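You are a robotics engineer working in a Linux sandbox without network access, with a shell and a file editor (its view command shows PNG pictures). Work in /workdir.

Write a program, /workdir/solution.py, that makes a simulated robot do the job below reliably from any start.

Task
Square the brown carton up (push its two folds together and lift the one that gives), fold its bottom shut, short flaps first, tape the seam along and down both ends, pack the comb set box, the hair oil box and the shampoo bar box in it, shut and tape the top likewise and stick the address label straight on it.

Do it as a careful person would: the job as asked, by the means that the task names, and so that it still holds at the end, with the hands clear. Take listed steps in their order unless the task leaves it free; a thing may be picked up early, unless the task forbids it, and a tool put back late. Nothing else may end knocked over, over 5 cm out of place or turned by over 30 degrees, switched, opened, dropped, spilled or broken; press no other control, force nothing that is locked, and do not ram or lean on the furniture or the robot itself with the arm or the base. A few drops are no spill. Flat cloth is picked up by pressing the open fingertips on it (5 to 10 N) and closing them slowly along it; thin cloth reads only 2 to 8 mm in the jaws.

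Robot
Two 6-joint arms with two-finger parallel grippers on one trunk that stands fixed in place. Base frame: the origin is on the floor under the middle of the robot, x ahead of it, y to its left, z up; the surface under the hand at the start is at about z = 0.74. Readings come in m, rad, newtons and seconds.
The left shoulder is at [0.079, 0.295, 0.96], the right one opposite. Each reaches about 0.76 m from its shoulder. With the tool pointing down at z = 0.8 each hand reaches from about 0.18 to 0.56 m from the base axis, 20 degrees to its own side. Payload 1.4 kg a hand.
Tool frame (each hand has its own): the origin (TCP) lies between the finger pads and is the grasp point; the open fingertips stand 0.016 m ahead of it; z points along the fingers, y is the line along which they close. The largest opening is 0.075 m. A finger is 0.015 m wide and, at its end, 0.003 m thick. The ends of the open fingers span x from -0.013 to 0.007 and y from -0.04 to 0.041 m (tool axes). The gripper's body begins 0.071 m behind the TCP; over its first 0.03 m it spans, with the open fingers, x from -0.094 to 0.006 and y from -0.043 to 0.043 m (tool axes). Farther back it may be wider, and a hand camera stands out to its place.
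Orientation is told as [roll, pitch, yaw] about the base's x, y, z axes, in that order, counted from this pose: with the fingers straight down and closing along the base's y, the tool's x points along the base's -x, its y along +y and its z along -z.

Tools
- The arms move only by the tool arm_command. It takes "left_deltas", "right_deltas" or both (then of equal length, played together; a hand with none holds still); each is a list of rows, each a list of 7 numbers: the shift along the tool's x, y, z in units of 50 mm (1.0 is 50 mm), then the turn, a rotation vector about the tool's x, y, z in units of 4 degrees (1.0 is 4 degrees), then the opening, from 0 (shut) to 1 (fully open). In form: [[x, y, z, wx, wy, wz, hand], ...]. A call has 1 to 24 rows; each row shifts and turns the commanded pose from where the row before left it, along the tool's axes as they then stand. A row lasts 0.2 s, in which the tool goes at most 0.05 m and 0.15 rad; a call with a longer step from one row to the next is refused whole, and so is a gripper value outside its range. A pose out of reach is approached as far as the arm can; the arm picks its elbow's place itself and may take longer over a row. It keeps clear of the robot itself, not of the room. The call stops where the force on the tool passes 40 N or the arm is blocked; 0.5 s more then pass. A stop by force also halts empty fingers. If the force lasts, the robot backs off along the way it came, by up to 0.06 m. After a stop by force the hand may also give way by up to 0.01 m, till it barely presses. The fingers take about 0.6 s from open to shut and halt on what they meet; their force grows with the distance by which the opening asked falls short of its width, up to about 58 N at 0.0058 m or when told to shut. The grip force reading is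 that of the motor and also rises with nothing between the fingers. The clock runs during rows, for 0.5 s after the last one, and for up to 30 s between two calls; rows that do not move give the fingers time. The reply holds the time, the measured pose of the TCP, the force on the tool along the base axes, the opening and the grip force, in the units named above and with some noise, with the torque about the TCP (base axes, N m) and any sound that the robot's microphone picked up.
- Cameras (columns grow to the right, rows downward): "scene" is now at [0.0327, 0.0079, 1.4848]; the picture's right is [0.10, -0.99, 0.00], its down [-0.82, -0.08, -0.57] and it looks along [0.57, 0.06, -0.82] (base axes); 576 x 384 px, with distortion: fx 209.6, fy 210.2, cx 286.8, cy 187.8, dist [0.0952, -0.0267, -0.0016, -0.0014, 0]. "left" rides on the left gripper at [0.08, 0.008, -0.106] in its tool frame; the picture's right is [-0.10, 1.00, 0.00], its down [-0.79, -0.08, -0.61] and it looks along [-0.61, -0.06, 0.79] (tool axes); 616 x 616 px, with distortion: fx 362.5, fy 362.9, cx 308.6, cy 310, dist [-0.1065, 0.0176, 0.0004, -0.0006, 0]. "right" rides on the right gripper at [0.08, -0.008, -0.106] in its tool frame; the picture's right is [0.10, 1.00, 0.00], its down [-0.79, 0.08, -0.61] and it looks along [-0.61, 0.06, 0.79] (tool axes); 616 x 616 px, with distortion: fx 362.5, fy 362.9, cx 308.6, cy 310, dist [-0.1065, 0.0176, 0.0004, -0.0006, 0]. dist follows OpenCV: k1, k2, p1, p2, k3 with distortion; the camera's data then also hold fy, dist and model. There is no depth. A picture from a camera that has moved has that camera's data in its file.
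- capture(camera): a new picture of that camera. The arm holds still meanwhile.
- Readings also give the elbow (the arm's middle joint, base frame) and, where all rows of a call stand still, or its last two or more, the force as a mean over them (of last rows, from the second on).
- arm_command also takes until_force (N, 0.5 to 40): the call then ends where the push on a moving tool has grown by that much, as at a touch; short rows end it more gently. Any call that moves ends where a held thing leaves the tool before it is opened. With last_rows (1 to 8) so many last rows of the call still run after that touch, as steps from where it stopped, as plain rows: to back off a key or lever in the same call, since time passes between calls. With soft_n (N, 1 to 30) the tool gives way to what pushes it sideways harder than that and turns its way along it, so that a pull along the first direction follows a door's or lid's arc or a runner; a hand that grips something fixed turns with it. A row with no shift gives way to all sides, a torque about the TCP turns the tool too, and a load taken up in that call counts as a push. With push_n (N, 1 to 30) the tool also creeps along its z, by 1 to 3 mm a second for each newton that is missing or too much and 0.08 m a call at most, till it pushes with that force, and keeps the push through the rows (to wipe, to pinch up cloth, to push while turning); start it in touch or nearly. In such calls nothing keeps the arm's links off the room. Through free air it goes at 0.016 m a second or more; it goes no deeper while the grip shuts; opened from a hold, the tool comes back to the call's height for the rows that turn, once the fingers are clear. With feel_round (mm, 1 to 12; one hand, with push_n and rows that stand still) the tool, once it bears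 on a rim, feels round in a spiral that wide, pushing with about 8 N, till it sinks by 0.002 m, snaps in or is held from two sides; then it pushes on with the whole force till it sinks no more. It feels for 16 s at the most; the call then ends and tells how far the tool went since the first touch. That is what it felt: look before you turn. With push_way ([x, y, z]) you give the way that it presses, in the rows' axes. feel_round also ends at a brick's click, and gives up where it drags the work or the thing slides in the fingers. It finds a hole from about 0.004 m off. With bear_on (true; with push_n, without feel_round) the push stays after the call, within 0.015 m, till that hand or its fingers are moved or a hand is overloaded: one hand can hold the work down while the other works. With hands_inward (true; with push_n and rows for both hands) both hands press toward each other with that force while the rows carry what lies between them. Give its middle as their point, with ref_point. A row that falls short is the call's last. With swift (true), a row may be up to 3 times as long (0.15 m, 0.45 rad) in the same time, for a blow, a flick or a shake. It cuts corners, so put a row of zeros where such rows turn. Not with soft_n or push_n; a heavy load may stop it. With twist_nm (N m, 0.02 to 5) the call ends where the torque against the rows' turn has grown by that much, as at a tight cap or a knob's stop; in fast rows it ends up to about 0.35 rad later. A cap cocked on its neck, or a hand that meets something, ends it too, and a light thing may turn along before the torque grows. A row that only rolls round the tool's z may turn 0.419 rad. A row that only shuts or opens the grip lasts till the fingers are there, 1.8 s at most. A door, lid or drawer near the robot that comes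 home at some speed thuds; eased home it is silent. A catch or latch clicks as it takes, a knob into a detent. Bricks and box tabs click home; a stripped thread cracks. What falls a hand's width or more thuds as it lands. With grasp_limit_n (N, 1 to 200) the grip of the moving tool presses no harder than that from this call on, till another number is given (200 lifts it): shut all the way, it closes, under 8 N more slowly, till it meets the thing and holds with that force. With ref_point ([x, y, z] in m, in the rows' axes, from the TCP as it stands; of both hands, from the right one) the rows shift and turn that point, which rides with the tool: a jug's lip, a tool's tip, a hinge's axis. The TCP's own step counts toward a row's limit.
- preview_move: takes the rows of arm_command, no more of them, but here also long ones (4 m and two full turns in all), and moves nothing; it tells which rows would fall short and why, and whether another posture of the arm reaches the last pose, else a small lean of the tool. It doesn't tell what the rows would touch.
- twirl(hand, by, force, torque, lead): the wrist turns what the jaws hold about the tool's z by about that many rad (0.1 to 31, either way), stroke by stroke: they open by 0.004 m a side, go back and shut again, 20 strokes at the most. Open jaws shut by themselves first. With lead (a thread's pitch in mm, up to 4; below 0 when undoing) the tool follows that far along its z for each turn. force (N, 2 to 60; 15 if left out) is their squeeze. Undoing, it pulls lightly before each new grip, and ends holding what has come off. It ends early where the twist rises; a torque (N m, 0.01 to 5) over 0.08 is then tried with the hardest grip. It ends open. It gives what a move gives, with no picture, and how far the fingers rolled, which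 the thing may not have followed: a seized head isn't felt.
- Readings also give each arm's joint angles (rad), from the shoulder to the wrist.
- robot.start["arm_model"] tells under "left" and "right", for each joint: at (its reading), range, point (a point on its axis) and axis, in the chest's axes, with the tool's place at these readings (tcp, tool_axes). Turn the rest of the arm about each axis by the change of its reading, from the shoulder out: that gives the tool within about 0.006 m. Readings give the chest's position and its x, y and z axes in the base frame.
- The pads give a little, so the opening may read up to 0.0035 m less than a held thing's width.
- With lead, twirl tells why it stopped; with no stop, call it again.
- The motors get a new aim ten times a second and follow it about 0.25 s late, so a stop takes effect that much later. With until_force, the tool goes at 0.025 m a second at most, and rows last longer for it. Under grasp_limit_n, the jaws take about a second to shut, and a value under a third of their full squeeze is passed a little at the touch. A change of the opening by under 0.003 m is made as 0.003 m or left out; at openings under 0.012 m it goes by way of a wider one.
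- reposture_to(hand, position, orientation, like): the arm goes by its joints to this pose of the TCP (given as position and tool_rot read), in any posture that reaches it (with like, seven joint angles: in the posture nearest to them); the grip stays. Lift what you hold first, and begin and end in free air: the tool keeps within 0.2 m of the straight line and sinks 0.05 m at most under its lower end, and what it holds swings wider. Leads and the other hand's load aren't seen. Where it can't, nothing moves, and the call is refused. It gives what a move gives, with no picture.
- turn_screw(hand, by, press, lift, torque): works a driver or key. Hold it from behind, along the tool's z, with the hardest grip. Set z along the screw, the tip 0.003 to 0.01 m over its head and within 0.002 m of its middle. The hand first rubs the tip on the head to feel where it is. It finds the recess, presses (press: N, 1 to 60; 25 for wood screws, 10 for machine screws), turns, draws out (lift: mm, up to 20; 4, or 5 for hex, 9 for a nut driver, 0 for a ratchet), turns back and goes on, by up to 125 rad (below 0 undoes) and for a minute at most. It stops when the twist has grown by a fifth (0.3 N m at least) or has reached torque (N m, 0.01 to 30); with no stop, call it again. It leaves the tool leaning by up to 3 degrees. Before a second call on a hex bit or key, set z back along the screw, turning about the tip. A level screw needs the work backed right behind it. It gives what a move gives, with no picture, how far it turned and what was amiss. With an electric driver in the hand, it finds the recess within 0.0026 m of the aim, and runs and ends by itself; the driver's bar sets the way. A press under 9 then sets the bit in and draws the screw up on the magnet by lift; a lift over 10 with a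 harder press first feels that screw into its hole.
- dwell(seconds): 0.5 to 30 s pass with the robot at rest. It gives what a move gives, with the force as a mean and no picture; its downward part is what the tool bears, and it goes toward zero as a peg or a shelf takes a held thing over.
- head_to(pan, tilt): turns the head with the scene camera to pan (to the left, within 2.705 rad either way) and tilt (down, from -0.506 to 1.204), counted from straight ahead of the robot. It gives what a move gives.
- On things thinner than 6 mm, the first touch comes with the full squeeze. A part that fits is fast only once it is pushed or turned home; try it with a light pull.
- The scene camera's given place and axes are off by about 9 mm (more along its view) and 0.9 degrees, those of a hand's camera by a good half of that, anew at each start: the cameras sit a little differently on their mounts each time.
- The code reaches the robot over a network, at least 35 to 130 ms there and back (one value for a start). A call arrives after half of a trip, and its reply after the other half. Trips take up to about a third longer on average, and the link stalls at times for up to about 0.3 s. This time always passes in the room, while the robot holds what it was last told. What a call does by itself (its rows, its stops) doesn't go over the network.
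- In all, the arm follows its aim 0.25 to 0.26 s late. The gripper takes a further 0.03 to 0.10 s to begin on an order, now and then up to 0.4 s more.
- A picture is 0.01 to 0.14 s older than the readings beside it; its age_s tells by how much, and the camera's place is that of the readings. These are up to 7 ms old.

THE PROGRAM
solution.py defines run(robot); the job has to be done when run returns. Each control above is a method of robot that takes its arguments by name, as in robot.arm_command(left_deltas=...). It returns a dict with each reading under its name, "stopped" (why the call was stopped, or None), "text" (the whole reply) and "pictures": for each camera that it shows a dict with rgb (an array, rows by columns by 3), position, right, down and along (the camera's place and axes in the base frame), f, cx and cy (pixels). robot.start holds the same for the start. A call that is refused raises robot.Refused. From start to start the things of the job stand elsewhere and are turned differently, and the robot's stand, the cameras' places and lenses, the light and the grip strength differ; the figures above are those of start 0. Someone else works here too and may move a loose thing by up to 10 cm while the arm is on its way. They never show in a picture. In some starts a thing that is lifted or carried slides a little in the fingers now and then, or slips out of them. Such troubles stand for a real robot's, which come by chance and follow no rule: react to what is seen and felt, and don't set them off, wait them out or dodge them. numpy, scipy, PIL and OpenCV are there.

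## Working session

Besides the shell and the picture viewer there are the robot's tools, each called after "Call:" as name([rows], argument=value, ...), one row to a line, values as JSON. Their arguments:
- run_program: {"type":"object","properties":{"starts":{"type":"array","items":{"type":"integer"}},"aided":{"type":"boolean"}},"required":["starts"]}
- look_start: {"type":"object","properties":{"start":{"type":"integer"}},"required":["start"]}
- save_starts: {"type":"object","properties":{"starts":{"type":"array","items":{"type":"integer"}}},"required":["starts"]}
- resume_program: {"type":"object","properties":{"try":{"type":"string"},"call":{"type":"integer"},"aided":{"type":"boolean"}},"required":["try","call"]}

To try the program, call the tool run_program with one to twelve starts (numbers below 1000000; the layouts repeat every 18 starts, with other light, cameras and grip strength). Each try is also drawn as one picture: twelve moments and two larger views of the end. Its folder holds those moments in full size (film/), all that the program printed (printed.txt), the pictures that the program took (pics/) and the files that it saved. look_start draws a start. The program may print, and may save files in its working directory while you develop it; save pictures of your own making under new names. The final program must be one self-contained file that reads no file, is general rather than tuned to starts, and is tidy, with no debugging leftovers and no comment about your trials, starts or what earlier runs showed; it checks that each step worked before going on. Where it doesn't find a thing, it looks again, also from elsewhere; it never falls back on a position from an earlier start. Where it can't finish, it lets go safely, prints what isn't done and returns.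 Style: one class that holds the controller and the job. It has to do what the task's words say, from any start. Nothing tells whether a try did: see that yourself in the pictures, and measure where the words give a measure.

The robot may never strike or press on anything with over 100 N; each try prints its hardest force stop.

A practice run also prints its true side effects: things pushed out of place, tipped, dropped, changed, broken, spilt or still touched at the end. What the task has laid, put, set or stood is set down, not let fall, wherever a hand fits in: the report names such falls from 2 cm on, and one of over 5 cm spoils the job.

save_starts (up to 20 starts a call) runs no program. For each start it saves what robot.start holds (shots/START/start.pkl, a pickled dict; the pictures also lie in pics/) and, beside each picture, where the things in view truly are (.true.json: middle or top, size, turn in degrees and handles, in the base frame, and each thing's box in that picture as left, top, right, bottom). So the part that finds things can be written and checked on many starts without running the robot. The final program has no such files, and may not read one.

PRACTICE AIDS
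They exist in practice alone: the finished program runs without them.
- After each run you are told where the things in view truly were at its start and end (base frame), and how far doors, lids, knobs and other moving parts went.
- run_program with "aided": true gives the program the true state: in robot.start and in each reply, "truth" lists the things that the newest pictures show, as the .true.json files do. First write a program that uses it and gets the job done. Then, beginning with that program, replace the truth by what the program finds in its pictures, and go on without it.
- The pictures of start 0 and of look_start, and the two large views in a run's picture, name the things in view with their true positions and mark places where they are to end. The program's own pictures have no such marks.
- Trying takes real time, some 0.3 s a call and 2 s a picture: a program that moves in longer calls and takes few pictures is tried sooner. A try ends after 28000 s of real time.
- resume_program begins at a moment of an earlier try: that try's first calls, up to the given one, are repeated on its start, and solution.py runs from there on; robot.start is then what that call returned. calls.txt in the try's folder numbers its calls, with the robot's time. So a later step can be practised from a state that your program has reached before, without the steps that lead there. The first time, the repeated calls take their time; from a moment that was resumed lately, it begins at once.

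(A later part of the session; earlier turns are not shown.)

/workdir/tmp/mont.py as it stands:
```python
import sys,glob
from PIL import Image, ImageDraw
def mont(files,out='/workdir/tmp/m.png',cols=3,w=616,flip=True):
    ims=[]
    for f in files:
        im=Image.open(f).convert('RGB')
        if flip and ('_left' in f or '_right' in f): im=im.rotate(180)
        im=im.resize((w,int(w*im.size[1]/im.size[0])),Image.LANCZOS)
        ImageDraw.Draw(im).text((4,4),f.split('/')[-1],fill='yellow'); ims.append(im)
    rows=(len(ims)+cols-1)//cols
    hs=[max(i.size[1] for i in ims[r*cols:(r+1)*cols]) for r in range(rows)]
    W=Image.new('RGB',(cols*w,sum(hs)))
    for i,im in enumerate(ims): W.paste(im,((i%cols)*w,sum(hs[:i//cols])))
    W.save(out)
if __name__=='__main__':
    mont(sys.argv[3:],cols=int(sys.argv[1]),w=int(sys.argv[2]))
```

```bash
cd /workdir && cat src/25_things.py src/30_survey.py src/35_look.py
```

```text
    # ------------------------------------------------------------------ things

    # A thing's state is its position, its roll, pitch and yaw; the carton's goes on with the angle of its corners
    # and those of its four upper flaps. The carton's frame lies on the table, under the middle of what it rests on.

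    @staticmethod
    def frame_of(state):
        return pose(state[:3], rot(Z, state[5]) @ rot(Y, state[4]) @ rot(X, state[3]))

    def place(self, name):
        return self.frame_of(self.things[name])

    def put(self, name, frame):
        """Note a thing's new place."""
        angles = Rotation.from_matrix(frame[:3, :3]).as_euler("xyz", degrees=True)
        self.things[name] = np.r_[frame[:3, 3], angles, self.things[name][6:]]

    def bend(self, **angles):
        """Note new angles of the carton's corners and flaps."""
        self.things["carton"] = self.things["carton"].copy()
        for name, angle in angles.items():
            self.things["carton"][ANGLES[name]] = angle

    def angle(self, name):
        return self.things["carton"][ANGLES[name]]

    def rim(self, frame=None):
        """The frame in the middle of the standing carton's upper rim."""
        frame = self.place("carton") if frame is None else frame
        return frame @ pose((HEIGHT + (0.0025 if self.stance == "upright" else FLAP + 0.001)) * Z)

    def carton_parts(self, corner, flaps):
        across = WIDTH * (rot(Z, corner) @ -Y)
        corners = [sx * across / 2 + sy * LENGTH / 2 * Y for sx, sy in ((-1, -1), (-1, 1), (1, 1), (1, -1), (-1, -1))]
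        middle = {"lying": pose((0, across[1] / 2, BOARD + across[0] / 2), rot(Y, -90)),
                  "upside down": pose((HEIGHT / 2 + 0.0015 + FLAP) * Z), "upright": pose((HEIGHT / 2 + 0.003) * Z),
                  "on its side": pose((FLAP / 2 - 0.001, 0, 0.0865), rot(Y, -90))}[self.stance]
        parts = []
        for i, (a, b) in enumerate(zip(corners, corners[1:])):
            span, along = np.linalg.norm(b - a), unit(b - a)
            inward = np.cross(along, Z)
            wall = middle @ pose((a + b - inward * BOARD) / 2, np.column_stack([inward, along, Z]))
            hinge = HEIGHT / 2 + (0.0015, -0.0025)[i % 2]
            parts.append((wall, (0.003, span + BOARD, 2 * hinge)))
            parts.append((wall @ pose(hinge * Z, rot(Y, flaps[i])) @ pose(FLAP / 2 * Z), (0.003, span - BOARD, FLAP)))
            if self.stance in ("lying", "upside down"):
                parts.append((wall @ pose(-(hinge + FLAP / 2) * Z), (0.003, span - BOARD, FLAP)))
        return parts + [(middle @ pose(-HEIGHT / 2 * Z), (WIDTH, LENGTH, 0.003))] * (self.stance == "on its side")

    def parts(self, name, state=None, whole=False):
        """The boxes of a thing that have its colour; with `whole`, the others too."""
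        state = self.things[name] if state is None else state
        if name == "carton":
            parts = self.carton_parts(state[6], state[7:])
        elif name == "gun":
            across, thick = (.106, .054) if whole else (.0725, .001)
            parts = [(pose(HUB - thick / 2 * Z, rot(Z, a)), (across, across / 5, thick)) for a in np.arange(8) * 22.5]
            parts += [(pose(HANDLE), (.128, .019, .03))] + [(pose((.12, -.04, .027)), (.07, .05, .054))] * whole
        elif name == "label":
            parts = [(pose(), LABEL)]
        else:
            parts = [(pose(), BOXES[name])]
        frame = self.frame_of(state)
        return [(frame @ local, size) for local, size in parts]

    def obstacles(self, *left_out):
        """The boxes of everything known that no hand holds, by name."""
        return {n: [self.fixtures[n]] if n in self.fixtures else self.parts(n, whole=True)
                for n in [*self.fixtures, *self.things] if n not in (*left_out, *self.held.values())}

    def surroundings(self, *left_out):
        return solids(sum(self.obstacles(*left_out).values(), []))

    # ------------------------------------------------------------------ seeing

    @staticmethod
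    def chroma(rgb):
        light = np.log(np.maximum(rgb.astype(np.float32), 0) + 4)
        return light[..., ::2] - light[..., 1:2]

    def balance(self, views):
        """Find each camera's cast, from where greys, the table and the carton lie among its colours."""
        casts = np.stack(np.meshgrid(np.arange(-12, 25), np.arange(-36, -3), indexing="ij"), -1).reshape(-1, 2)
        for camera in CAMERAS:
            rgb = np.vstack([cv2.blur(v["rgb"], (3, 3))[::3, ::3].reshape(-1, 3) for v in views if v["camera"] == camera])
            counts = np.histogram2d(*self.chroma(rgb[rgb[:, 1] > 45]).T, 200, [(-1.005, 0.995)] * 2)[0]
            density = np.log(cv2.GaussianBlur(counts, (0, 0), 1.5) + 1)
            spots = [casts + 100 + np.round(np.array(COLOURS[c][0]) * 100).astype(int) for c in ("grey", "table", "brown")]
            self.table_colour[camera] = casts[np.argmax(sum(density[tuple(s.T)] for s in spots))] / 100

    def share(self, view, rgb, colours):
        """How much nearer (0 to 1) pixel values are to these colours than to any other."""
        if colours == ("white",):
            if "white" not in view:
                sample = view["rgb"][::4, ::4]
                table = sample[self.share(view, sample, ("table",)) > 0.7, 1]
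                view["white"] = 0.75 * np.percentile(table, 70) if len(table) > 50 else 90
            return np.minimum(self.share(view, rgb, ("grey",)), np.clip(0.5 + 1.5 * (rgb[..., 1] / view["white"] - 1), 0, 1))
        chroma = self.chroma(rgb) - self.table_colour[view["camera"]].astype(np.float32)
        if colours == ("brown",):
            # The carton's dark inside, lit by its own walls, is more strongly coloured.
            chroma *= np.clip(rgb[..., 1:2] / np.float32(42), 0.6, 1)
        nearest = [np.inf, np.inf]
        for colour, samples in COLOURS.items():
            for u, v in samples:
                distance = np.hypot(chroma[..., 0] - u, chroma[..., 1] - v)
                nearest[colour in colours] = np.minimum(nearest[colour in colours], distance)
        return nearest[0] / (nearest[0] + nearest[1])

    def clear_of_robot(self, view):
        """Mask of the pixels that the robot does not hide."""
        if "clear" not in view:
            rim = np.vstack([np.linspace(a, b, 20) for a, b in itertools.combinations(CORNERS[1::2], 2)])
            groups = [rim * TRUNK[1] + TRUNK[0]]
            for h, (q, width) in view["arms"].items():
                centres, radii = self.balls(h, self.true_pose(h, q), width, loaded=False)
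                shells = centres[:, None] + (radii[:, None, None] + 0.002) * np.vstack([CORNERS * 1.3, np.eye(3), -np.eye(3)])
                members = [range(8), range(8, 16), range(16, 20), [18, 20, 21], [19, 22, 23, 24, 25],
                           range(25, 31), range(30, 34)]
                if view["camera"] == h:
                    del members[3]
                groups += [shells[list(m)].reshape(-1, 3) for m in members]
            view["clear"] = view["valid"].copy()
            for points in groups:
                ahead = points[apply(inverse(view["frame"]), points)[:, 2] > 0.02]
                if len(ahead) > 2:
                    cv2.fillConvexPoly(view["clear"], cv2.convexHull(self.project(view, ahead).astype(np.int32)), 0)
        return view["clear"]

    def sample(self, view, pixels):
        """Values at a grid of pixels, and which of them show something besides the robot."""
        pixels = np.clip(pixels, -9, 2000).astype(np.float32)
        rgb = cv2.remap(view["rgb"].astype(np.float32), pixels, None, cv2.INTER_LINEAR)
        return rgb, cv2.remap(self.clear_of_robot(view), pixels, None, cv2.INTER_NEAREST) > 0

    @staticmethod
    def grid(xs, ys, height):
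        return np.stack(np.meshgrid(np.arange(*xs, CELL), np.arange(*ys, CELL), height, indexing="ij"), -1)[:, :, 0]

    def patches(self, view, rgb, colours):
        """Where a picture shows these colours; print on white counts as white."""
        mask = np.uint8(self.share(view, rgb, colours) > 0.5)
        return cv2.morphologyEx(mask, cv2.MORPH_CLOSE, np.ones((5, 5))) if colours == ("white",) else mask

    def top_view(self, views, colours, height):
        """A map of one height: from +1 where all views show these colours to -1 where none does."""
        grid = self.grid(*MAP, height)
        hits, seen = np.zeros((2,) + grid.shape[:2], np.float32)
        for view in views:
            rgb, clear = self.sample(view, self.project(view, grid))
            hits += clear * self.patches(view, rgb, colours)
            seen += clear
        return (2 * hits - seen) / (seen + 0.2)

    def best_match(self, evidence, template, turns):
        """Score, x, y and yaw at which a square template fits a map best."""
        best, middle = (-np.inf,), (len(template) - 1) / 2
        for yaw in turns:
            turn = cv2.getRotationMatrix2D((middle, middle), float(yaw), 1)
            score = cv2.filter2D(evidence, -1, cv2.warpAffine(template.astype(np.float32), turn, template.shape),
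                                 borderType=cv2.BORDER_CONSTANT)
            i, j = np.unravel_index(score.argmax(), score.shape)
            best = max(best, (score[i, j] / np.abs(template).sum(), MAP[0][0] + i * CELL, MAP[1][0] + j * CELL, yaw))
        return best

    def search(self, name, views, turns):
        """Move a thing's state to where its footprint best covers its colour, at any of these yaws."""
        state = self.things[name] * np.r_[0, 0, 1, 1, 1, 0, np.ones(len(self.things[name]) - 6)]
        frames, sizes = solids(self.parts(name, state))
        top = np.max(frames[:, 2, 3] + np.sum(np.abs(frames[:, 2, :3]) * sizes, 1) / 2)
        reach = (np.max(np.linalg.norm(frames[:, :2, 3], axis=1) + np.linalg.norm(sizes, axis=1) / 2) // CELL + 5) * CELL
        cells = self.grid((-reach, reach + CELL / 2), (-reach, reach + CELL / 2), 2.0)
        lines = unit((0.002, 0.002, -1)) * np.ones((cells[..., 0].size, 1))
        inside = binary_fill_holes(np.isfinite(first_hit(cells.reshape(-1, 3), lines, frames, sizes + 0.002)).reshape(cells.shape[:2]))
        template = 1.7 * inside - 0.7 * binary_dilation(inside, iterations=4)
        evidence = self.top_view(views, self.colours[name], top - 0.002)
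        taken = distances(self.grid(*MAP, top).reshape(-1, 3), *self.surroundings(name, "table")).min(1, initial=1) < 0.004
        evidence[taken.reshape(evidence.shape)] = -0.3
        state[[0, 1, 5]] = self.best_match(evidence, template, turns)[1:]
        self.things[name] = state

    def outline(self, view, name, radius, colours):
        """Seek a thing's outline within so many pixels of where it is expected.

        Returns how many points of it are in sight and, for those found, their part, place, normal and pixel.
        """
        frames, sizes = solids(self.parts(name))
        part, local, along = edge_points(sizes, 0.014 if name == "carton" else 0.008)
        origin, axes = view["frame"][:3, 3], view["frame"][:3, :3]
        points = placed(frames[part], local)
        pixels = self.project(view, points)
        tangent = self.project(view, placed(frames[part], local + 0.004 * along)) - pixels
        normals = tangent[:, ::-1] * (1, -1) / (np.linalg.norm(tangent, axis=1, keepdims=True) + 1e-9)
        covered = [np.isfinite(first_hit(origin, self.sight_lines(view, pixels + s * normals) @ axes.T, frames, sizes)) for s in (-0.3, 0.3)]
        normals[covered[1]] *= -1
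        keep = np.flatnonzero((covered[0] != covered[1]) & (np.linalg.norm(tangent, axis=1) > 0.4)
                              & np.all((pixels > 0) & (pixels < view["rgb"].shape[1::-1]), axis=1))
        hidden = first_hit(origin, self.sight_lines(view, pixels[keep]) @ axes.T, *self.surroundings(name))
        keep = keep[hidden > np.linalg.norm(points[keep] - origin, axis=1) - 0.012]
        if len(keep) == 0:
            return 0, keep, local[keep], normals[keep], pixels[keep]
        offsets = np.arange(-radius - 4, radius + 4.1, 0.5)
        rgb, clear = self.sample(view, pixels[keep, None] + offsets[:, None] * normals[keep, None])
        total = np.cumsum(np.clip(2 * self.share(view, cv2.blur(rgb, (2, 1)), colours) - 0.5, 0, 1), axis=1)
        drop = (2 * total[:, 8:-8] - total[:, :-16] - total[:, 16:]) / 8
        best = np.argmax(drop - 0.25 * (offsets[8:-8] / radius) ** 2, axis=1)
        rows = np.arange(len(keep))
        slope = np.sum((rgb[:, 2:] - rgb[:, :-2]) ** 2, axis=2)
        near = best[:, None] + 7 + np.arange(-3, 4)
        weights = slope[rows[:, None], near] ** 2 + 1e-9
        offset = np.sum(offsets[near + 1] * weights, axis=1) / weights.sum(1)
        in_sight = clear[:, 2 * radius:2 * radius + 17].all(1)
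        found = clear[rows[:, None], best[:, None] + np.arange(17)].all(1) & (drop[rows, best] > 0.4)
        keep = keep[found]
        return in_sight.sum(), part[keep], local[keep], normals[keep], pixels[keep] + offset[found, None] * normals[keep]

    def fit(self, spreads, views, radii=(12, 8, 4, 3), cameras=False):
        """Fit things to their outlines; `spreads` tells for each how far each number of its state may be off.

        With `cameras`, the robot's errors are fitted too. Returns for each thing the part of its outline that was
        found where it now belongs, and how many points that are.
        """
        prior = {n: self.things[n] for n in spreads}
        free = {n: np.flatnonzero(spreads[n]) for n in spreads}
        cuts = np.cumsum([len(f) for f in free.values()])
        x = np.r_[np.zeros(cuts[-1]), np.concatenate([self.errors[c] for c in CAMERAS]) / ERROR_SPREAD if cameras else []]

        def states(x):
            changed = {n: prior[n].copy() for n in spreads}
            for n, change in zip(spreads, np.split(x, cuts)):
                changed[n][free[n]] += change * np.array(spreads[n])[free[n]]
            return changed

        def misses(x):
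            frames = {n: solids(self.parts(n, state))[0] for n, state in states(x).items()}
            errors = self.split_errors(x[cuts[-1]:]) if cameras else None
            eyes = [self.camera_frame(v, errors) if cameras else v["frame"] for v in views]
            return np.concatenate([np.sum((self.project(views[i], placed(frames[n][part], local), eyes[i]) - pixels) * normals, 1)
                                   for i, n, _, part, local, normals, pixels in sights])

        def residuals(x):
            return np.r_[misses(x) * trust / 2, x[:cuts[-1]], self.error_prior(x[cuts[-1]:]) if cameras else []]

        for radius in radii:
            sights = [(i, n, *self.outline(v, n, radius, self.colours[n])) for i, v in enumerate(views) for n in spreads]
            for scale in (radius / 2, radius / 5):
                trust = 1 / np.sqrt(1 + (misses(x) / scale) ** 2) ** 1.5
                x = x + newton_step(residuals, x)
            self.things.update(states(x))
            if cameras:
                self.adopt_errors(x[cuts[-1]:], views)
        agree = np.abs(misses(x)) < 2
        owner = np.repeat([s[1] for s in sights], [len(s[3]) for s in sights])
        return {n: (agree[owner == n].sum() / (1 + sum(s[2] for s in sights if s[1] == n)), agree[owner == n].sum()) for n in spreads}

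    # ------------------------------------------------------------------ the room

    def survey(self):
        """Look at the table from all sides, calibrate the robot on those views and find everything."""
        views = []
        for angles in (REST,) + SURVEY + (REST,):
            self.move(**{h: [(f, FULL_OPENING) for f in self.by_joints(h, self.motor_angles(h, self.aim[h]), np.radians(angles))]
                         for h in HANDS}, speed=1.25)
            views += self.looks(*(CAMERAS if angles in (REST, SURVEY[1], SURVEY[4], SURVEY[8]) else HANDS))
        self.balance(views)
        self.calibrate(views)
        self.things["carton"] = np.r_[0, 0, TABLE, 0, 0, 0, 2, np.zeros(4)]
        self.search("carton", views, range(-88, 90, 4))
        for name, height in [("gun", 0), ("label", 0.075)] + [(n, size[2] / 2) for n, size in BOXES.items()]:
            self.things[name] = np.array([0, 0, TABLE + height, 0, 0, 0])
            self.search(name, views, self.things["carton"][5] + np.arange(-90, 270 if name == "gun" else 90, 5))
            self.rough_fit(name, views[::3])
        spreads = {n: np.r_[ON_TABLE, np.zeros(len(state) - 6)] for n, state in self.things.items()}
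        self.fit(spreads, views, (8, 4))
        self.note_feeder()
        seen = self.fit(spreads, views, (6, 4, 3), cameras=True)
        self.note_feeder()
        self.map_room(views)
        self.last_seen = {name: (self.stance, state) for name, state in self.things.items()}
        for name, (agreement, _) in seen.items():
            if agreement < 0.55:
                self.observe(name)
        self.note_feeder()

    def note_feeder(self):
        self.fixtures["feeder"] = self.place("label") @ pose(FEEDER[0]), FEEDER[1]

    def map_room(self, views):
        """Find the table's corner by the side wall, and the things that have to be left alone."""
        cells, heading = self.grid(*MAP, TABLE), self.things["carton"][5]
        frames, sizes = self.surroundings()
        taken = distances(cells.reshape(-1, 3), frames, sizes + (0, 0, 0.15)).min(1).reshape(cells.shape[:2]) < 0.015
        table = np.where(taken, 1, self.top_view(views, ("table",), TABLE)).astype(np.float32)
        table[(cells[..., 0] < 0.17) & (np.abs(cells[..., 1]) < 0.44)] = -0.5
        near, bins, best = np.linalg.norm(cells[..., :2], axis=2) < 0.8, np.arange(-1, 1, CELL), (-np.inf,)
        for yaw in np.arange(-25, 26) + np.round(heading):
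            local = cells[near] @ rot(Z, yaw)
            sums = np.histogram2d(-local[:, 0], local[:, 1], bins, weights=table[near] - 0.1)[0].cumsum(0).cumsum(1)
            i, j = np.unravel_index(sums.argmax(), sums.shape)
            best = max(best, (sums[i, j], yaw, -bins[i + 1], bins[j + 1]))
        self.table_corner = on_table(0, 0, best[1]) @ pose((*best[2:], 0))
        self.fixtures["table"] = self.table_corner @ pose((1, -1, -0.1)), (2.02, 2, 0.2)
        self.fixtures["wall"] = self.table_corner @ pose((0, 0.1, 0)), (4, 0.2, 2)

        width, length, lean = LEAFLET
        x, y, _ = np.moveaxis(self.grid(*[(-0.26, 0.261)] * 2, 0), 2, 0)
        sheet = (x > 0) & (x < 0.07) & (np.abs(y) < width / 2)
        template = 2.0 * sheet - ((x > -0.04) & (x < 0.07) & (np.abs(y) < width / 2 + 0.03))
        taken |= np.any(apply(inverse(self.table_corner), cells)[..., :2] * (1, -1) < (0.15, 0), axis=2)
        evidence = np.where(taken, 0, self.top_view(views, ("white",), TABLE) - table + 0.5).astype(np.float32) / 2
        score, *foot = self.best_match(evidence, template, best[1] + np.arange(-30, 31, 2))
        if score > 0.2:
            self.fixtures["leaflet"] = on_table(*foot) @ pose(rotation=rot(Y, lean)) @ pose((0.04, 0, length / 2)), (0.09, width + 0.02, length)

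        cloth = (self.top_view(views, ("yellow",), TABLE + 0.015) > 0).astype(np.uint8)
        for contour in cv2.findContours(cloth, cv2.RETR_EXTERNAL, cv2.CHAIN_APPROX_NONE)[0]:
            if cv2.contourArea(contour) * CELL ** 2 > 0.004:
                centre, size, yaw = cv2.minAreaRect(cells[contour[:, 0, 1], contour[:, 0, 0], :2].astype(np.float32))
                self.fixtures[f"cloth {len(self.fixtures)}"] = on_table(*centre, yaw), (*size, 0.07)

    # ------------------------------------------------------------------ keeping track of things

    def within_reach(self, hand, frame):
        """A pose near this one that keeps well off the joints' limits."""
        q = np.clip(self.motor_angles(hand, frame), JOINT_LOW + (0.12, 0.12, 0.5, 0.12, 0.12, 0.12), JOINT_HIGH - 0.12)
        return self.true_pose(hand, q)

    def lookout(self, hand, target, wrist):
        """A pose with the wrist at a place, from which a hand's camera sees a point."""
        rotation = tool_axes(target - wrist + 0.07 * Z, -Z - 0.5 * X) @ rot(Y, 18)
        return self.within_reach(hand, pose(wrist + rotation @ (0.044, 0, 0.1663), rotation))

    def withdraw(self, target, post=0):
        """Take the free hands away to where they look at a point."""
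        for h in sorted(HANDS, key=lambda h: -self.aim[h][2, 3]):
            if not self.held[h]:
                self.travel(h, self.lookout(h, target, np.array(LOOKOUTS[post]) * (1, SIDE[h], 1)), FULL_OPENING)
            if not self.rehearsing:
                self.regain_command(h)

    def centre(self, name):
        return solids(self.parts(name))[0][:, :3, 3].mean(0)

    def spreads(self, name):
        """How far each number of a thing's state may be off."""
        if name in self.held.values():
            return np.array([0.006] * 3 + [4.0] * 3)
        if name != "carton":
            return ON_TABLE
        return np.r_[ON_TABLE, 8 if self.stance == "lying" else 2, 0, [12 * (self.stance in STANDING)] * 3]

    def rough_fit(self, name, views):
        """Shift, turn and bend a thing till it best covers its colour in the views."""
        evidence = [(2.0 * self.patches(v, v["rgb"][::2, ::2], self.colours[name]) - 1) * self.clear_of_robot(v)[::2, ::2] for v in views]
        start, spreads = self.things[name], self.spreads(name)
        free = np.flatnonzero(spreads)
        flap = free >= ANGLES["near"]

        def state(x):
            return start + spreads * (x @ np.eye(len(start))[free])

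        def cost(x, _):
            frames, sizes = solids(self.parts(name, state(x)))
            corners = np.array([apply(f, CORNERS * s) for f, s in zip(frames, sizes)])
            covered = 0
            for view, colour in zip(views, evidence):
                mask = np.zeros(colour.shape, np.uint8)
                for pixels in self.project(view, corners):
                    cv2.fillConvexPoly(mask, cv2.convexHull(np.clip(pixels * 8, -8e4, 8e4).astype(np.int32)), 1, shift=4)
                covered += colour[mask > 0].sum()
            return np.abs(x) @ np.where(flap, 10, 3) - covered

        low, high = (np.where(flap, (limit - start[free]) / spreads[free], span) for limit, span in ((-30, -5), (110, 5)))
        self.things[name] = state(minimise(cost, np.zeros(len(free)), low, high, finest=0.015)[0])

    def near_flap(self, views):
        """The near flap stands before the carton's own brown, so its angle is told by the contrast along its edges."""
        angles, parts, score = np.arange(max(-20, self.angle("near") - 56), 81, 2), self.parts("carton"), 0
        span = parts.pop(1)[1][1]
        others = solids(parts + sum(self.obstacles("carton").values(), []))
        edge = [(0, y * span, FLAP) for y in np.linspace(-0.45, 0.45, 14)] + [(0, y * span, z) for y in (-0.5, 0.5) for z in (0.045, 0.06, 0.075)]
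        points, beside = (np.vstack([apply(self.hinge("near", a), edge + step * np.repeat([Y, Z], (14, 6), 0)) for a in angles])
                          for step in (0, 0.004))
        for view in views:
            origin, pixels, radius = view["frame"][:3, 3], self.project(view, points), 2 if view["camera"] == "scene" else 4
            normals = (self.project(view, beside) - pixels)[:, ::-1] * (1, -1)
            normals /= np.linalg.norm(normals, axis=1, keepdims=True) + 1e-9
            rgb, clear = self.sample(view, pixels[:, None] + np.arange(-radius, radius + 1)[:, None] * normals[:, None])
            ranges, light = np.linalg.norm(points - origin, axis=1), np.log(rgb.sum(2) + 30)
            in_sight = clear.all(1) & (first_hit(origin, (points - origin) / ranges[:, None], *others) > ranges - 0.01)
            contrast = np.minimum(5 * np.abs(light[:, 2:] - light[:, :-2]).max(1), 1)
            score += (in_sight * (contrast - 0.4)).reshape(len(angles), -1).sum(1)
        score = score - 3 * np.minimum(np.abs(angles - self.angle("near")) / 15, 1)
        return angles[score.argmax()] if score.max() > 6 else self.angle("near")

    def locate(self, name, views):
        """Correct a thing's state from views; returns the part of its outline that was found."""
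        self.rough_fit(name, views)
        if name == "carton" and self.stance in STANDING:
            self.fit({name: self.spreads(name)}, views, (6, 4))
            self.bend(near=self.near_flap(views))
        agreement, count = self.fit({name: self.spreads(name)}, views, (6, 4, 3))[name]
        if name == "carton":
            self.bend(far=min(self.angle("far"), 90))
        return agreement * min(1, count / 25)

    def observe(self, name):
        """Look at a thing and correct its state. Where it is not as expected, it may be as last seen, or elsewhere."""
        guesses = [(self.stance, self.things[name])]
        stance, state = self.last_seen[name]
        if not np.array_equal(state, self.things[name]):
            guesses.append((stance if name == "carton" else self.stance, state))
        target, views = self.centre(name), []
        for post in range(len(LOOKOUTS)):
            self.withdraw(target, post)
            if name in self.held.values():
                return
            views += self.looks(*CAMERAS)
            found = []
            for turns, (self.stance, self.things[name]) in itertools.product(((), range(-32, 33, 4), range(36, 325 if name == "gun" else 145, 4)), guesses):
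                if turns:
                    self.search(name, views, self.things[name][5] + turns)
                found.append((self.locate(name, views) - 0.03 * bool(turns), self.stance, self.things[name]))
                if found[-1][0] > 0.65:
                    break
            agreement, self.stance, self.things[name] = max(found, key=lambda f: f[0])
            if agreement > 0.55 - 0.05 * post:
                self.last_seen[name] = self.stance, self.things[name]
                return
            self.stance, self.things[name] = guesses[0]
        raise Failed(f"the {name} is not to be found")

    def glance(self, name):
        """With the hands about to touch a thing, make sure that it still stands where it was seen."""
        if self.rehearsing:
            return
        views, before = self.looks(*CAMERAS), self.things[name]
        in_sight = sum(self.outline(v, name, 4, self.colours[name])[0] for v in views)
        agreement = self.locate(name, views)
        change = np.abs(self.things[name] - before)
        if in_sight > 25 and (agreement < 0.2 or np.hypot(*change[:2]) > 0.012 or change[5] > 8):
            raise Failed(f"the {name} has been moved")
        if name == "carton" or agreement < 0.45:
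            self.things[name] = before
```

```bash
cd /workdir && cat src/38_plan.py src/50_tape.py; cat dev.py | head -150
```

```text
    # ------------------------------------------------------------------ rehearsal

    def strain(self, what, margin, comfort):
        """Count a margin that is less than comfortable: 1 where nothing is left of it."""
        self.strains[what] = max(self.strains.get(what, 0), max(0, 1 - margin / comfort) ** 2)
        if sum(self.strains.values()) > self.tolerated:
            raise Failed("the step is too strained")

    def judge(self, rows):
        """Go through rows in thought, minding the joints' limits and the gaps around the arms."""
        for h, listed in rows.items():
            self.strain((h, "reach"), self.reach(h, [frame for _, _, frame in listed]), 0.1)
        passed = {h: [] for h in rows}
        for row in zip(*rows.values()):
            for h, (self.opening[h], self.push[h], self.aim[h]) in zip(rows, row):
                if self.push[h].any():
                    q = self.pushing(h, self.motor_angles(h, self.aim[h]))
                    self.strain((h, "reach"), min(np.min(q - JOINT_LOW), np.min(JOINT_HIGH - q)) + 0.05, 0.1)
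            arms = {h: self.balls(h, self.aim[h], self.opening[h]) for h in HANDS}
            self.strain("arms", self.gap_between(*arms.values()) - self.leeway + 0.005, 0.015)
            for h in rows:
                self.strain((h, "body"), self.body_gap(h, self.aim[h], arms[h]), 0.012)
                passed[h].append(np.column_stack(arms[h]))
        for name, boxes in self.obstacles().items():
            for h in rows:
                balls = np.array(passed[h])
                if name in self.touched:
                    balls = balls[:, -12:]
                elif name == "table":
                    balls = balls[:, np.r_[2:8, 10:22, -12:0]]
                balls = balls.reshape(-1, 4)
                self.strain((h, name), np.min(distances(balls[:, :3], *solids(boxes)) - balls[:, 3:]), 0.008)

    def sweep(self, name, *places):
        """Note that a thing passes through these places; in a rehearsal, mind what it would meet there."""
        if not self.rehearsing:
            return
        frames, sizes = solids(self.parts(name, whole=True))
        part, local, _ = edge_points(sizes, 0.03)
        local = apply(inverse(self.place(name)), placed(frames[part], local))
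        points = np.vstack([apply(place, local) for place in places])
        for other, boxes in {**self.obstacles(name, "table"), "trunk": [(pose(TRUNK[0]), TRUNK[1])]}.items():
            gap = distances(points, *solids(boxes)).min()
            self.strain((name, other), min(gap, 6 * gap), 0.015)

    def stand(self, name, place):
        """Note that a thing comes to stand at a place; in a rehearsal, mind that it has room there."""
        self.put(name, place)
        self.sweep(name, place)
        if self.rehearsing:
            self.strain((name, "table"), apply(inverse(self.table_corner), place[:3, 3])[0] - 0.06 * (name not in BOXES) - 0.01, 0.03)

    def rehearse(self, step, values, tolerated=np.inf):
        """How much a step would strain; the rehearsal is given up past what is tolerated."""
        before = {n: getattr(self, n) for n in CHANGING}
        self.__dict__.update({n: copy.copy(value) for n, value in before.items()})
        self.rehearsing, self.strains, self.tolerated = True, {}, tolerated
        try:
            with contextlib.suppress(Failed):
                step(**values)
        finally:
            self.__dict__.update(before, rehearsing=False)
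        return sum(self.strains.values())

    def plan(self, step, **settings):
        """The least strain of a step and the values for it; each setting is given as (preferred, lowest, highest)."""
        preferred, low, high = np.array(list(settings.values()), float).reshape(-1, 3).T

        def cost(x, best):
            fee = np.sum(((x - preferred) / (high - low)) ** 2)
            return fee + (self.rehearse(step, dict(zip(settings, x)), best - fee) if fee < best else 0)

        values = dict(zip(settings, minimise(cost, preferred, low, high, enough=0.05)[0])) if settings else {}
        return self.rehearse(step, values), values

    def do(self, step, **settings):
        """Do a step with the values that strain least."""
        strain, values = self.plan(step, **settings)
        self.check(strain < MOST_STRAIN, "there is no room for it")
        step(**values)

    @staticmethod
    def around(x, y, yaw, span=1.0):
        """Settings for a place on the table."""
        return {name: (value, value - span * reach, value + span * reach)
                for name, value, reach in (("x", x, 0.15), ("y", y, 0.15), ("yaw", yaw, 45))}

    def station(self, step, start, **settings):
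        """The least strain of a step and the carton's best place for it, sought from a place (x, y, yaw)."""
        def there(x, y, yaw, **values):
            self.sweep("carton", *[blend(self.place("carton"), on_table(x, y, yaw), t) for t in (0.5, 0.75)])
            self.stand("carton", on_table(x, y, yaw))
            step(**values)

        def slid(x, y, yaw, **values):
            slide(x, y, yaw, **{name: values.pop("slide " + name) for name in ways})
            self.withdraw(self.centre("carton"))
            step(**values)

        slide, ways = self.sliding()
        strain, values = self.plan(there, **self.around(*start), **settings)
        if self.plan(functools.partial(slide, values["x"], values["y"], values["yaw"]), **ways)[0] > 1.5:
            strain, values = self.plan(slid, **self.around(*start), **settings, **{"slide " + n: way for n, way in ways.items()})
        return strain, (values["x"], values["y"], values["yaw"])

    def make_room(self, step, start, **settings):
        """Slide the carton to a better place if it stands badly for a step."""
        strain = self.plan(step, **settings)[0]
        least, place = self.station(step, start, **settings) if strain > 1 else (strain, None)
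        for _ in range(3):
            if strain < max(1, least + 0.7) or np.all(np.abs(self.things["carton"][[0, 1, 5]] - place) < (0.006, 0.008, 3)):
                return
            self.do(self.sliding()[0], **self.around(*place, 0.04), **self.sliding()[1])
            self.observe("carton")
            strain = self.plan(step, **settings)[0]

    def work(self, step, start, **settings):
        self.make_room(step, start, **settings)
        self.do(step, **settings)

    # ------------------------------------------------------------------ taking and setting down

    def hold(self, hand, name, tool=None):
        """Note that a hand holds a thing, as it lies to a tool pose; with None, that it holds nothing."""
        self.held[hand], self.load[hand], self.working_point[hand] = name, (0.0, TIP), TIP
        self.carried[hand] = np.zeros((0, 4))
        if name:
            self.grasp[hand] = grasp = inverse(self.aim[hand] if tool is None else tool) @ self.place(name)
            if name == "gun":
                balls = GUN_BALLS
                self.load[hand], self.working_point[hand] = (GUN_WEIGHT, apply(grasp, GUN_CENTRE)), apply(grasp, ROLLER)
            else:
                points = edge_points(solids(self.parts(name))[1], 0.04)[1]
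                balls = np.column_stack([points, np.full(len(points), 0.001)])
            self.carried[hand] = np.column_stack([apply(grasp, balls[:, :3]), balls[:, 3]])

    def bringing(self, hand, place):
        """The tool pose that has what the hand holds at a place."""
        return place @ inverse(self.grasp[hand])

    def lay(self, hand, x, y, yaw):
        """Set what a hand holds down on the table."""
        name = self.held[hand]
        place = on_table(x, y, yaw) @ pose(BOXES.get(name, 0 * Z)[2] / 2 * Z)
        goal = self.bringing(hand, place)
        self.touched = (name,)
        self.travel(hand, shifted(goal, 0.06 * Z))
        self.move(**{hand: shifted(goal, 0.025 * Z)}, speed=0.7)
        self.settle(hand, tolerance=0.003)
        self.move(**{hand: shifted(goal, 0.002 * Z)}, speed=0.3)
        self.hold(hand, None)
        self.stand(name, place)
        self.move(**{hand: goal}, speed=0.3)
        self.grip(hand, BOXES[name][0] + 0.012 if name in BOXES else 0.05)
        self.move(**{hand: shifted(goal, 0.08 * Z)})

    def put_back(self, hand):
        """Set what a hand holds down where it was taken."""
        self.do(functools.partial(self.lay, hand), **self.around(*self.things[self.held[hand]][[0, 1, 5]], 0.3))

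    def take_gun(self, yaw, lean):
        """Grip the lying gun by its handle, with the camera towards its end (yaw 0) or its head (yaw 180)."""
        def handle(up=0.0):
            return self.place("gun") @ pose(GRIP + up * Z, down(yaw, lean))

        self.touched = ("gun",)
        self.travel("right", handle(0.06), 0.055)
        self.glance("gun")
        self.gun_home = self.gun_home or tuple(self.things["gun"][[0, 1, 5]])
        self.move(right=handle(0.045))
        self.settle("right")
        self.move(right=handle(), speed=0.5)
        self.settle("right")
        self.move(right=0.03)
        self.grip("right", 0.0)
        self.check(0.012 < self.width("right") < 0.028, "the gun's handle is not in the fingers")
        self.hold("right", "gun")
        self.move(right=[handle(0.025), handle(0.06)], speed=0.4)

    def move_gun(self, x, y, yaw, lean):
        self.take_gun(0, lean)
        self.lay("right", x, y, yaw)

    # ------------------------------------------------------------------ taping

    def tape_seam(self, roll, midway, slope):
        """Roll the tape up the right end, along the seam and down the left end, and cut it.

        The roller presses with the force `roll`, while the left hand holds the carton.
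        """
        rim, hold = self.rim(), 12.0

        def gun(y, z, slope, along=0.0, up=0.0):
            rotation = np.column_stack([-Z, -Y, -X]) @ rot(Z, 98 - slope)
            return self.bringing("right", rim @ pose((0, y, z) - rotation @ ROLLER, rotation)), rim[:3, :3] @ (0, along, up)

        def on_seam(z, force=0.0, against=0.0):
            return touch(rim, (0, 0.075, 0.003 + z), down(-90, 27), (0, against, -force))

        def beside(z, force=0.0, against=0.0):
            return touch(rim, (0.062, 0.01, 0.002 + z), rot((-0.64, 0.77, 0), 47) @ down(-60), (0, against, -force))

        def lead(*path, speed=0.3):
            self.follow("right", path, 0.018, "the gun's roller is off its way", speed)

        self.touched = ("carton",)
        self.travel("left", on_seam(0.085)[0], FULL_OPENING)
        self.glance("carton")
        self.move(left=on_seam(0.06))
        self.settle("left")
        self.move(left=[on_seam(0.04, 3), on_seam(0.02, 7), (*on_seam(0, hold), 0.06)], speed=0.5)
        self.travel("right", gun(-0.17, 0.03, 90)[0])
        self.move(right=gun(-0.15, -0.064, 90))
        self.settle("right")
        self.move(right=gun(-0.135, -0.064, 90), speed=0.2)
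        self.move(on_seam(0, hold, -0.65 * roll), gun(-0.135, -0.057, 90, roll), 0.5)
        self.move(right=gun(-0.135, -0.004, 90, roll), speed=0.2)
        landing = -0.105 + np.clip(self.miss("right") @ rim[:3, 1] - 0.01, 0, 0.012)
        self.move(on_seam(0, hold), gun(-0.135, -0.004, 90, 0.5), 0.5)
        self.move(right=[gun(-0.134, 0.014, 88), gun(landing - 0.002, 0.018, 86)], speed=0.4)
        lead(gun(landing, 0.013, 86, 0, -roll), gun(-0.085, 0.013, 87, 1, -roll), gun(midway, 0.013, slope, 1, -roll))
        self.bend(near=90, far=90, left=92, right=92)
        self.move(left=[on_seam(0), shifted(on_seam(0.03)[0], 0.01 * rim[:3, 1]), (*beside(0.025), 0.0), beside(0.01)])
        self.move(left=beside(0), speed=0.3)
        self.move(left=beside(0, hold))
        lead(gun(0.03, 0.013, 58, 1, -roll), gun(0.112, 0.013, 44, 1, -roll))
        lead([gun(0.116, 0.013, 43), gun(0.139, 0.012, 42), gun(0.142, -0.014, 41), gun(0.135, -0.016, 41)])
        self.move(beside(0, hold, 0.55 * roll), gun(0.135, -0.019, 41, -roll, -1), 0.5)
        lead(gun(0.135, -0.057, 41, -roll, -1), speed=0.2)
        self.sounds = ""
        for slope in (56, 62, 68):
            self.move(right=gun(0.123 + max(0.012, -0.0275 * np.cos(np.radians(slope + 63))), -0.057, slope, -4), speed=0.3)
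            if "snap" in self.sounds:
                break
        self.move(beside(0, hold), gun(0.141, -0.05, slope), 0.5)
        self.move(right=gun(0.155, -0.05, slope))
        self.move(left=[beside(0), beside(0.025)])
        self.withdraw(rim[:3, 3])
        self.move(right=[gun(0.16, -0.05, slope), gun(0.16, 0.05, slope)])

    def tape_contrast(self):
        """How much redder and less blue than the carton beside them are points down both ends, and points along the seam."""
        rim, legs = self.rim(), (-0.012, -0.022, -0.032)
        points = np.array([(0, y, z) for y in (-0.123, 0.123) for z in legs] + [(0, y, 0.002) for y in np.linspace(-0.11, 0.11, 12)])
        normals, best = np.repeat([-Y, Y, Z], (3, 3, 12), 0), np.full(len(points), -np.inf)
        views = self.looks(*CAMERAS)
        self.travel("right", self.lookout("right", apply(rim, points[0]), apply(rim, (-0.22, -0.3, 0.2))))
        for opening in (FULL_OPENING, 0.0):
            self.grip("right", opening)
            views += self.looks("right")
        self.withdraw(rim[:3, 3])
        for view in views:
            rgb, clear = self.sample(view, self.project(view, apply(rim, points[:, None] + np.outer((-0.012, 0.012, -0.05, 0.05), X))))
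            blue, lines = self.chroma(rgb) @ (-1, 1), apply(inverse(rim), view["frame"][:3, 3]) - points
            facing = clear.all(1) & (np.sum(lines * normals, 1) > 0.2 * np.linalg.norm(lines, axis=1))
            best[facing] = np.maximum(best, blue[:, 2:].min(1) - blue[:, :2].mean(1))[facing]
        return best[:6], best[6:]

    def tape_is_on(self):
        return all(np.all(contrast[np.isfinite(contrast)] > least) for contrast, least in zip(self.tape_contrast(), (0.08, 0.3)))

# ---- development wrapper: logging, marks
import pickle, time, os, sys, traceback
np.set_printoptions(precision=3, suppress=True, linewidth=220, legacy='1.25')
LOG=open('log.txt','w',buffering=1)
def print(*a):
    LOG.write(' '.join(map(str,a))+'\n')
def nm(f): return getattr(f,'__name__',None) or f.func.__name__+str(tuple(round(a,3) if isinstance(a,float) else a for a in f.args))
def caller(skip=('judge','move','travel','both','sweep','stand','play','call','wait','grip','settle','dwell','follow','send')):
    f=sys._getframe(2)
    while f.f_code.co_name in skip: f=f.f_back
    return f'{f.f_code.co_name}+{f.f_lineno-f.f_code.co_firstlineno}'
TRUE={'carton':'brown carton','label':'address label','gun':'red tape gun'}
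class Dev(CartonPacker):
    where={}
    def __init__(s, robot):
        s.n=0; s.pic=0; s.truth={}; s.cpu=time.process_time(); s.stage=0
        if 'RESUME' in globals():
            s.robot=robot; s.state=robot.start
            s.restore(RESUME); s.pic=0
        else: super().__init__(robot)
    def call(s,name,**k):
        if s.rehearsing: return s.state
        r=super().call(name,**k); s.n+=1
        if name=='reposture_to': print(f'   #{s.n} REGAIN',k['hand'])
        if name=='capture': s.pic+=1
        if r['stopped'] or 'out of reach' in r['text']: print(f'   #{s.n} STOP',caller(),str(r['stopped'])[:150],[l[:170] for l in r['text'].split('\n') if 'out of reach' in l],{h:(np.linalg.norm(s.command[h][:3,3]-s.reading(h)[:3,3]).round(3)) for h in HANDS})
        for l in r['text'].split('\n'):
            if l.startswith('heard'): print(f'     ~#{s.n}',caller(),l[:90])
        if r.get('truth'): s.truth.update({x['name']:{**x,'call':s.n} for x in r['truth']})
        return r
    def play(s,rows):
        super().play(rows)
        w=caller()
        if not w.startswith(('withdraw','survey')): print(f'       .#{s.n}',w,*[f"{h[0]} miss {(s.miss(h)*1e3).round(0)} F {felt(s,h)} w {s.width(h)*1e3:.0f}" for h in rows])
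    def strain(s,w,m,c):
        if s.tolerated==np.inf and max(0,1-m/c)**2>s.strains.get(w,0): s.where[w]=caller()
        super().strain(w,m,c)
    def top(c): return ' '.join(f"{'-'.join(k) if isinstance(k,tuple) else k}={v:.1f}@{c.where.get(k)}" for k,v in sorted(c.strains.items(),key=lambda t:-t[1]) if v>.15)
    def do(s,step,**k):
        st,v=s.plan(step,**k)
        print(f" DO #{s.n} {nm(step)} {st:.2f}",*[f'{a}={b:.3g}' for a,b in v.items()],s.top())
        s.check(st<MOST_STRAIN,'there is no room for it');step(**v)
    def told(s,name):
        t=s.truth.get(TRUE.get(name,name));x=s.things[name]
        out=f'{x[:2]} {x[5]:.1f} '+(str(x[6:].round(0)) if name=='carton' else '')
        if not t or t['call']<s.n-3: return out+' (no truth)'
        c=np.array(t['centre'][:2]);yaw=t['yaw']+(0 if name=='gun' else 90)
        if name=='carton':
            T=s.truth;W=[v['now'] if 'back' not in n else 180-v['now'] for n,v in T.items() if n.endswith('wall') and v['call']>=s.n-3]
            if s.stance!='lying': c=min((c+k*(rot(Z,yaw)@X)[:2]*.085 for k in(1,-1)),key=lambda p:np.linalg.norm(p-x[:2]))
            out+=f" TRUE W={W[0] if W else -1:.0f} "+' '.join(sorted(f"{''.join(w[0] for w in n.split()[2:4])}={v['now']:.0f}" for n,v in T.items() if n.endswith('flap') and abs(v['now'])>.5))
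        return out+f" off {((x[:2]-c)*1e3).round(0)} {wrapped(x[5]-yaw,180):.1f} tilt {t['tilt']}"
    def locate(s,name,views):
        s.q=super().locate(name,views);s.qs.append(round(s.q,2));s.dviews=views;return s.q
    def dump(s,name):
        pickle.dump(({k:getattr(s,k) for k in('things','fixtures','errors','table_corner','stance','table_colour','held','colours')},s.before,[{k:v for k,v in w.items() if k not in('rgb','valid','clear')} for w in s.dviews],s.pic),open(f'obs_{s.n}.pkl','wb'))
    def observe(s,name):
        if s.rehearsing: return super().observe(name)
        s.qs=[];s.before=s.things[name]
        try: super().observe(name)
        finally:
            print(f'  SEE #{s.n} p{s.pic} {name} q',s.qs,s.told(name))
            if s.qs: s.dump(name)
    def glance(s,name):
        if s.rehearsing: return
        s.qs=[];s.before=s.things[name]
        try: super().glance(name)
        finally: print(f'    glance #{s.n} p{s.pic} {name} q',s.qs,s.told(name));s.dump(name)
    def tape_contrast(s):
        r=super().tape_contrast();print(f'  TAPE #{s.n} p{s.pic}',' '.join('.' if np.isinf(x) else f'{x*100:.0f}' for x in np.concatenate(r)));return r
    def packed_share(s,name):
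        r=super().packed_share(name);print(f'  PACKED #{s.n}',name,round(r,2));return r
    def mark(s,name):
        d={k:v for k,v in s.__dict__.items() if k not in('robot','cpu','dviews') and not callable(v)}; d['state']={k:v for k,v in s.state.items() if k!='pictures'}
        pickle.dump(d,open(f'mark_{name}.pkl','wb')); print(f'=== MARK {name} at call {s.n} t={s.state["time_s"]:.0f} cpu={time.process_time()-s.cpu:.0f}')
    def restore(s,what):
        run_,name=what.split()
        s.__dict__.update(pickle.load(open(f'/workdir/runs/{run_}/mark_{name}.pkl','rb')))
def felt(c,h):
    """force that the working point exerts, from the springs' deflection"""
    q=c.joints_for(h,c.reading(h))[0];qc=c.joints_for(h,c.command[h])[0]
    tau=(qc-q)*JOINT_STIFFNESS-c.torques(h,q,(c.load[h][0]*Z,c.load[h][1]))
    J=np.column_stack([c.torques(h,q,(e,c.working_point[h])) for e in np.eye(3)]);w=1/(JOINT_FRICTION*JOINT_STIFFNESS)
    return np.linalg.lstsq(J*w[:,None],tau*w,rcond=None)[0].round(0)
def torque(c,h):
    q=c.joints_for(h,c.reading(h))[0];qc=c.joints_for(h,c.command[h])[0];f,P,A=c.links(h,q)
    return ' T '+str(np.linalg.solve(np.hstack([np.cross(A,f[:3,3]-P),A]),(qc-q)*JOINT_STIFFNESS)[3:].round(2))
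def job(c,last=99):
    if 'RESUME' not in globals():
        c.survey();print(list(c.fixtures));c.mark(0)
    for i,(what,st) in enumerate(c.stages()):
        if c.stage<=i<last: st();c.stage=i+1;c.mark(i+1)
def run(robot):
    try: experiment(Dev(robot))
    except Failed as e: print('FAILED',e)
    except Exception: print('CRASH',traceback.format_exc())
def resync(c,run_,call):
    c.__dict__.update(pickle.load(open(f'/workdir/runs/{run_}/obs_{call}.pkl','rb'))[0]);c.state=c.robot.start;c.n=call
    for h in HANDS: c.command[h]=c.reading(h);c.aim[h]=c.tool(h);c.drag[h]=np.zeros(6);c.push[h]=np.zeros(3);c.opening[h]=c.width(h);c.regain_command(h)
```

```bash
cd /workdir && ls runs | tail -30 && ls runs/080_start43 && cat v.sh && cat runs/080_start43/printed.txt runs/080_start46/printed.txt runs/080_start48/printed.txt runs/080_start51/printed.txt; ls runs/080_start43/pics | wc -l; cat exp/all.py exp/r.py
```

```text
076_start27
076_start28
076_start29
076_start31
077_start22
078_start30
078_start32
078_start33
078_start34
078_start36
078_start37
078_start38
078_start39
078_start41
078_start42
078_start44
078_start49
079_start44
080_start43
080_start45
080_start46
080_start47
080_start48
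080_start50
080_start51
080_start52
080_start54
080_start55
080_start56
080_start57
calls.txt
film
film.png
pics
printed.txt
solution.py
#!/bin/bash
# v.sh cols width items...  ; item = pic number (14), fN = film moment, 'hands' = all hand pics, 'scenes'; RUN=dir to choose the run
d=${RUN:-$(ls -d /workdir/runs/* | tail -1)}; c=$1; w=$2; shift 2; rm -f /workdir/tmp/m.png; fs=()
for i in "$@"; do
 case $i in
  f*) fs+=($d/film/$(printf %02d ${i#f})_*.png);;
  p*) fs+=($(ls $d/pics/*.png | grep -v /000_ | sort -t/ -k1,1V | sort -V | sed -n "${i#p}p"));;
  hands) fs+=($(ls $d/pics/*_left.png $d/pics/*_right.png 2>/dev/null| grep -v /000_));;
  scenes) fs+=($(ls $d/pics/*_scene.png | grep -v /000_));;
  *) fs+=($(ls $d/pics/$(printf %03d $i)_*.png));;
 esac
done
python3 /workdir/tmp/mont.py $c $w "${fs[@]}"
Trouble in trying to pack the hair oil box: the hair oil box has been moved.
Trouble in trying to pack the shampoo bar box: the shampoo bar box has been moved.
The carton is packed, taped and labelled.
Trouble in trying to lay the gun ready: the arms were stopped (stopped in row 5 (right hand): the held thing left the tool).
Trouble in trying to tape the seam: the arms were stopped (right hand out of reach, approached as far as the arm can: row 9 (row 9: the arm would meet the other arm).
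Trouble in trying to pack the hair oil box: the hair oil box has been moved.
The carton is packed, taped and labelled.
Trouble in trying to tape the seam: the arms were stopped (stopped in row 1 (right hand): the held thing left the tool).
Trouble in trying to tape the seam: the gun is not to be found.
Trouble in trying to tape the seam: the gun is not to be found.
Trouble in trying to tape the seam: the gun is not to be found.
Giving up: could not tape the seam.
Not done: tape its bottom; turn it over; pack the comb set box; pack the hair oil box; pack the shampoo bar box; fold its top shut; tape its top; put the gun back; stick the label on straight.
Trouble in trying to tape the seam: the arms were stopped (stopped in row 12 (right hand): the held thing left the tool).
Trouble in trying to pack the hair oil box: the arms were stopped (stopped in row 6 (left hand): the held thing left the tool).
Trouble in trying to pack the shampoo bar box: there is no room for it.
Trouble in trying to pack the shampoo bar box: there is no room for it.
Trouble in trying to pack the shampoo bar box: there is no room for it.
Trouble in trying to pack the shampoo bar box: there is no room for it.
Trouble in trying to pack the shampoo bar box: there is no room for it.
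Giving up: could not pack the shampoo bar box.
Not done: pack the shampoo bar box; fold its top shut; tape its top; put the gun back; stick the label on straight.
Trouble in trying to put the gun back: there is no room for it.
Trouble in trying to put the gun back: there is no room for it.
Trouble in trying to put the gun back: there is no room for it.
Trouble in trying to put the gun back: there is no room for it.
Trouble in trying to put the gun back: there is no room for it.
550
def experiment(c): job(c)
RESUME='078_start44 12'
def experiment(c): job(c)
```

```bash
cd /workdir && ls runs/080_start48/film runs/080_start48/pics | tail -60; tail -30 runs/080_start48/calls.txt | cut -c1-200
```

```text
556_right.json
556_right.png
557_scene.json
557_scene.png
561_right.json
561_right.png
564_right.json
564_right.png
570_left.json
570_left.png
571_right.json
571_right.png
572_scene.json
572_scene.png
576_left.json
576_left.png
577_right.json
577_right.png
578_scene.json
578_scene.png
582_left.json
582_left.png
583_right.json
583_right.png
584_scene.json
584_scene.png
592_left.json
592_left.png
593_right.json
593_right.png
594_scene.json
594_scene.png
596_left.json
596_left.png
597_right.json
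597_right.png
598_scene.json
598_scene.png
602_right.json
602_right.png
605_right.json
605_right.png
614_left.json
614_left.png
615_right.json
615_right.png
616_scene.json
616_scene.png
620_left.json
620_left.png
621_right.json
621_right.png
622_scene.json
622_scene.png
626_left.json
626_left.png
627_right.json
627_right.png
628_scene.json
628_scene.png
574 839.3 s dwell
575 839.4 s capture
576 840.8 s arm_command
577 841.9 s dwell
578 842.0 s capture
579 843.0 s arm_command
580 847.3 s arm_command
581 848.0 s arm_command
582 849.6 s dwell
583 850.8 s arm_command
584 851.8 s arm_command
585 854.0 s arm_command
586 855.1 s dwell
587 855.2 s capture
588 855.3 s capture
589 855.4 s capture
590 860.1 s arm_command
591 862.5 s arm_command
592 863.7 s dwell
593 863.7 s capture
594 863.8 s capture
595 863.9 s capture
596 869.1 s arm_command
597 871.7 s arm_command
598 872.8 s dwell
599 872.9 s capture
600 873.0 s capture
601 873.0 s capture
602 878.4 s arm_command
603 880.0 s arm_command
```

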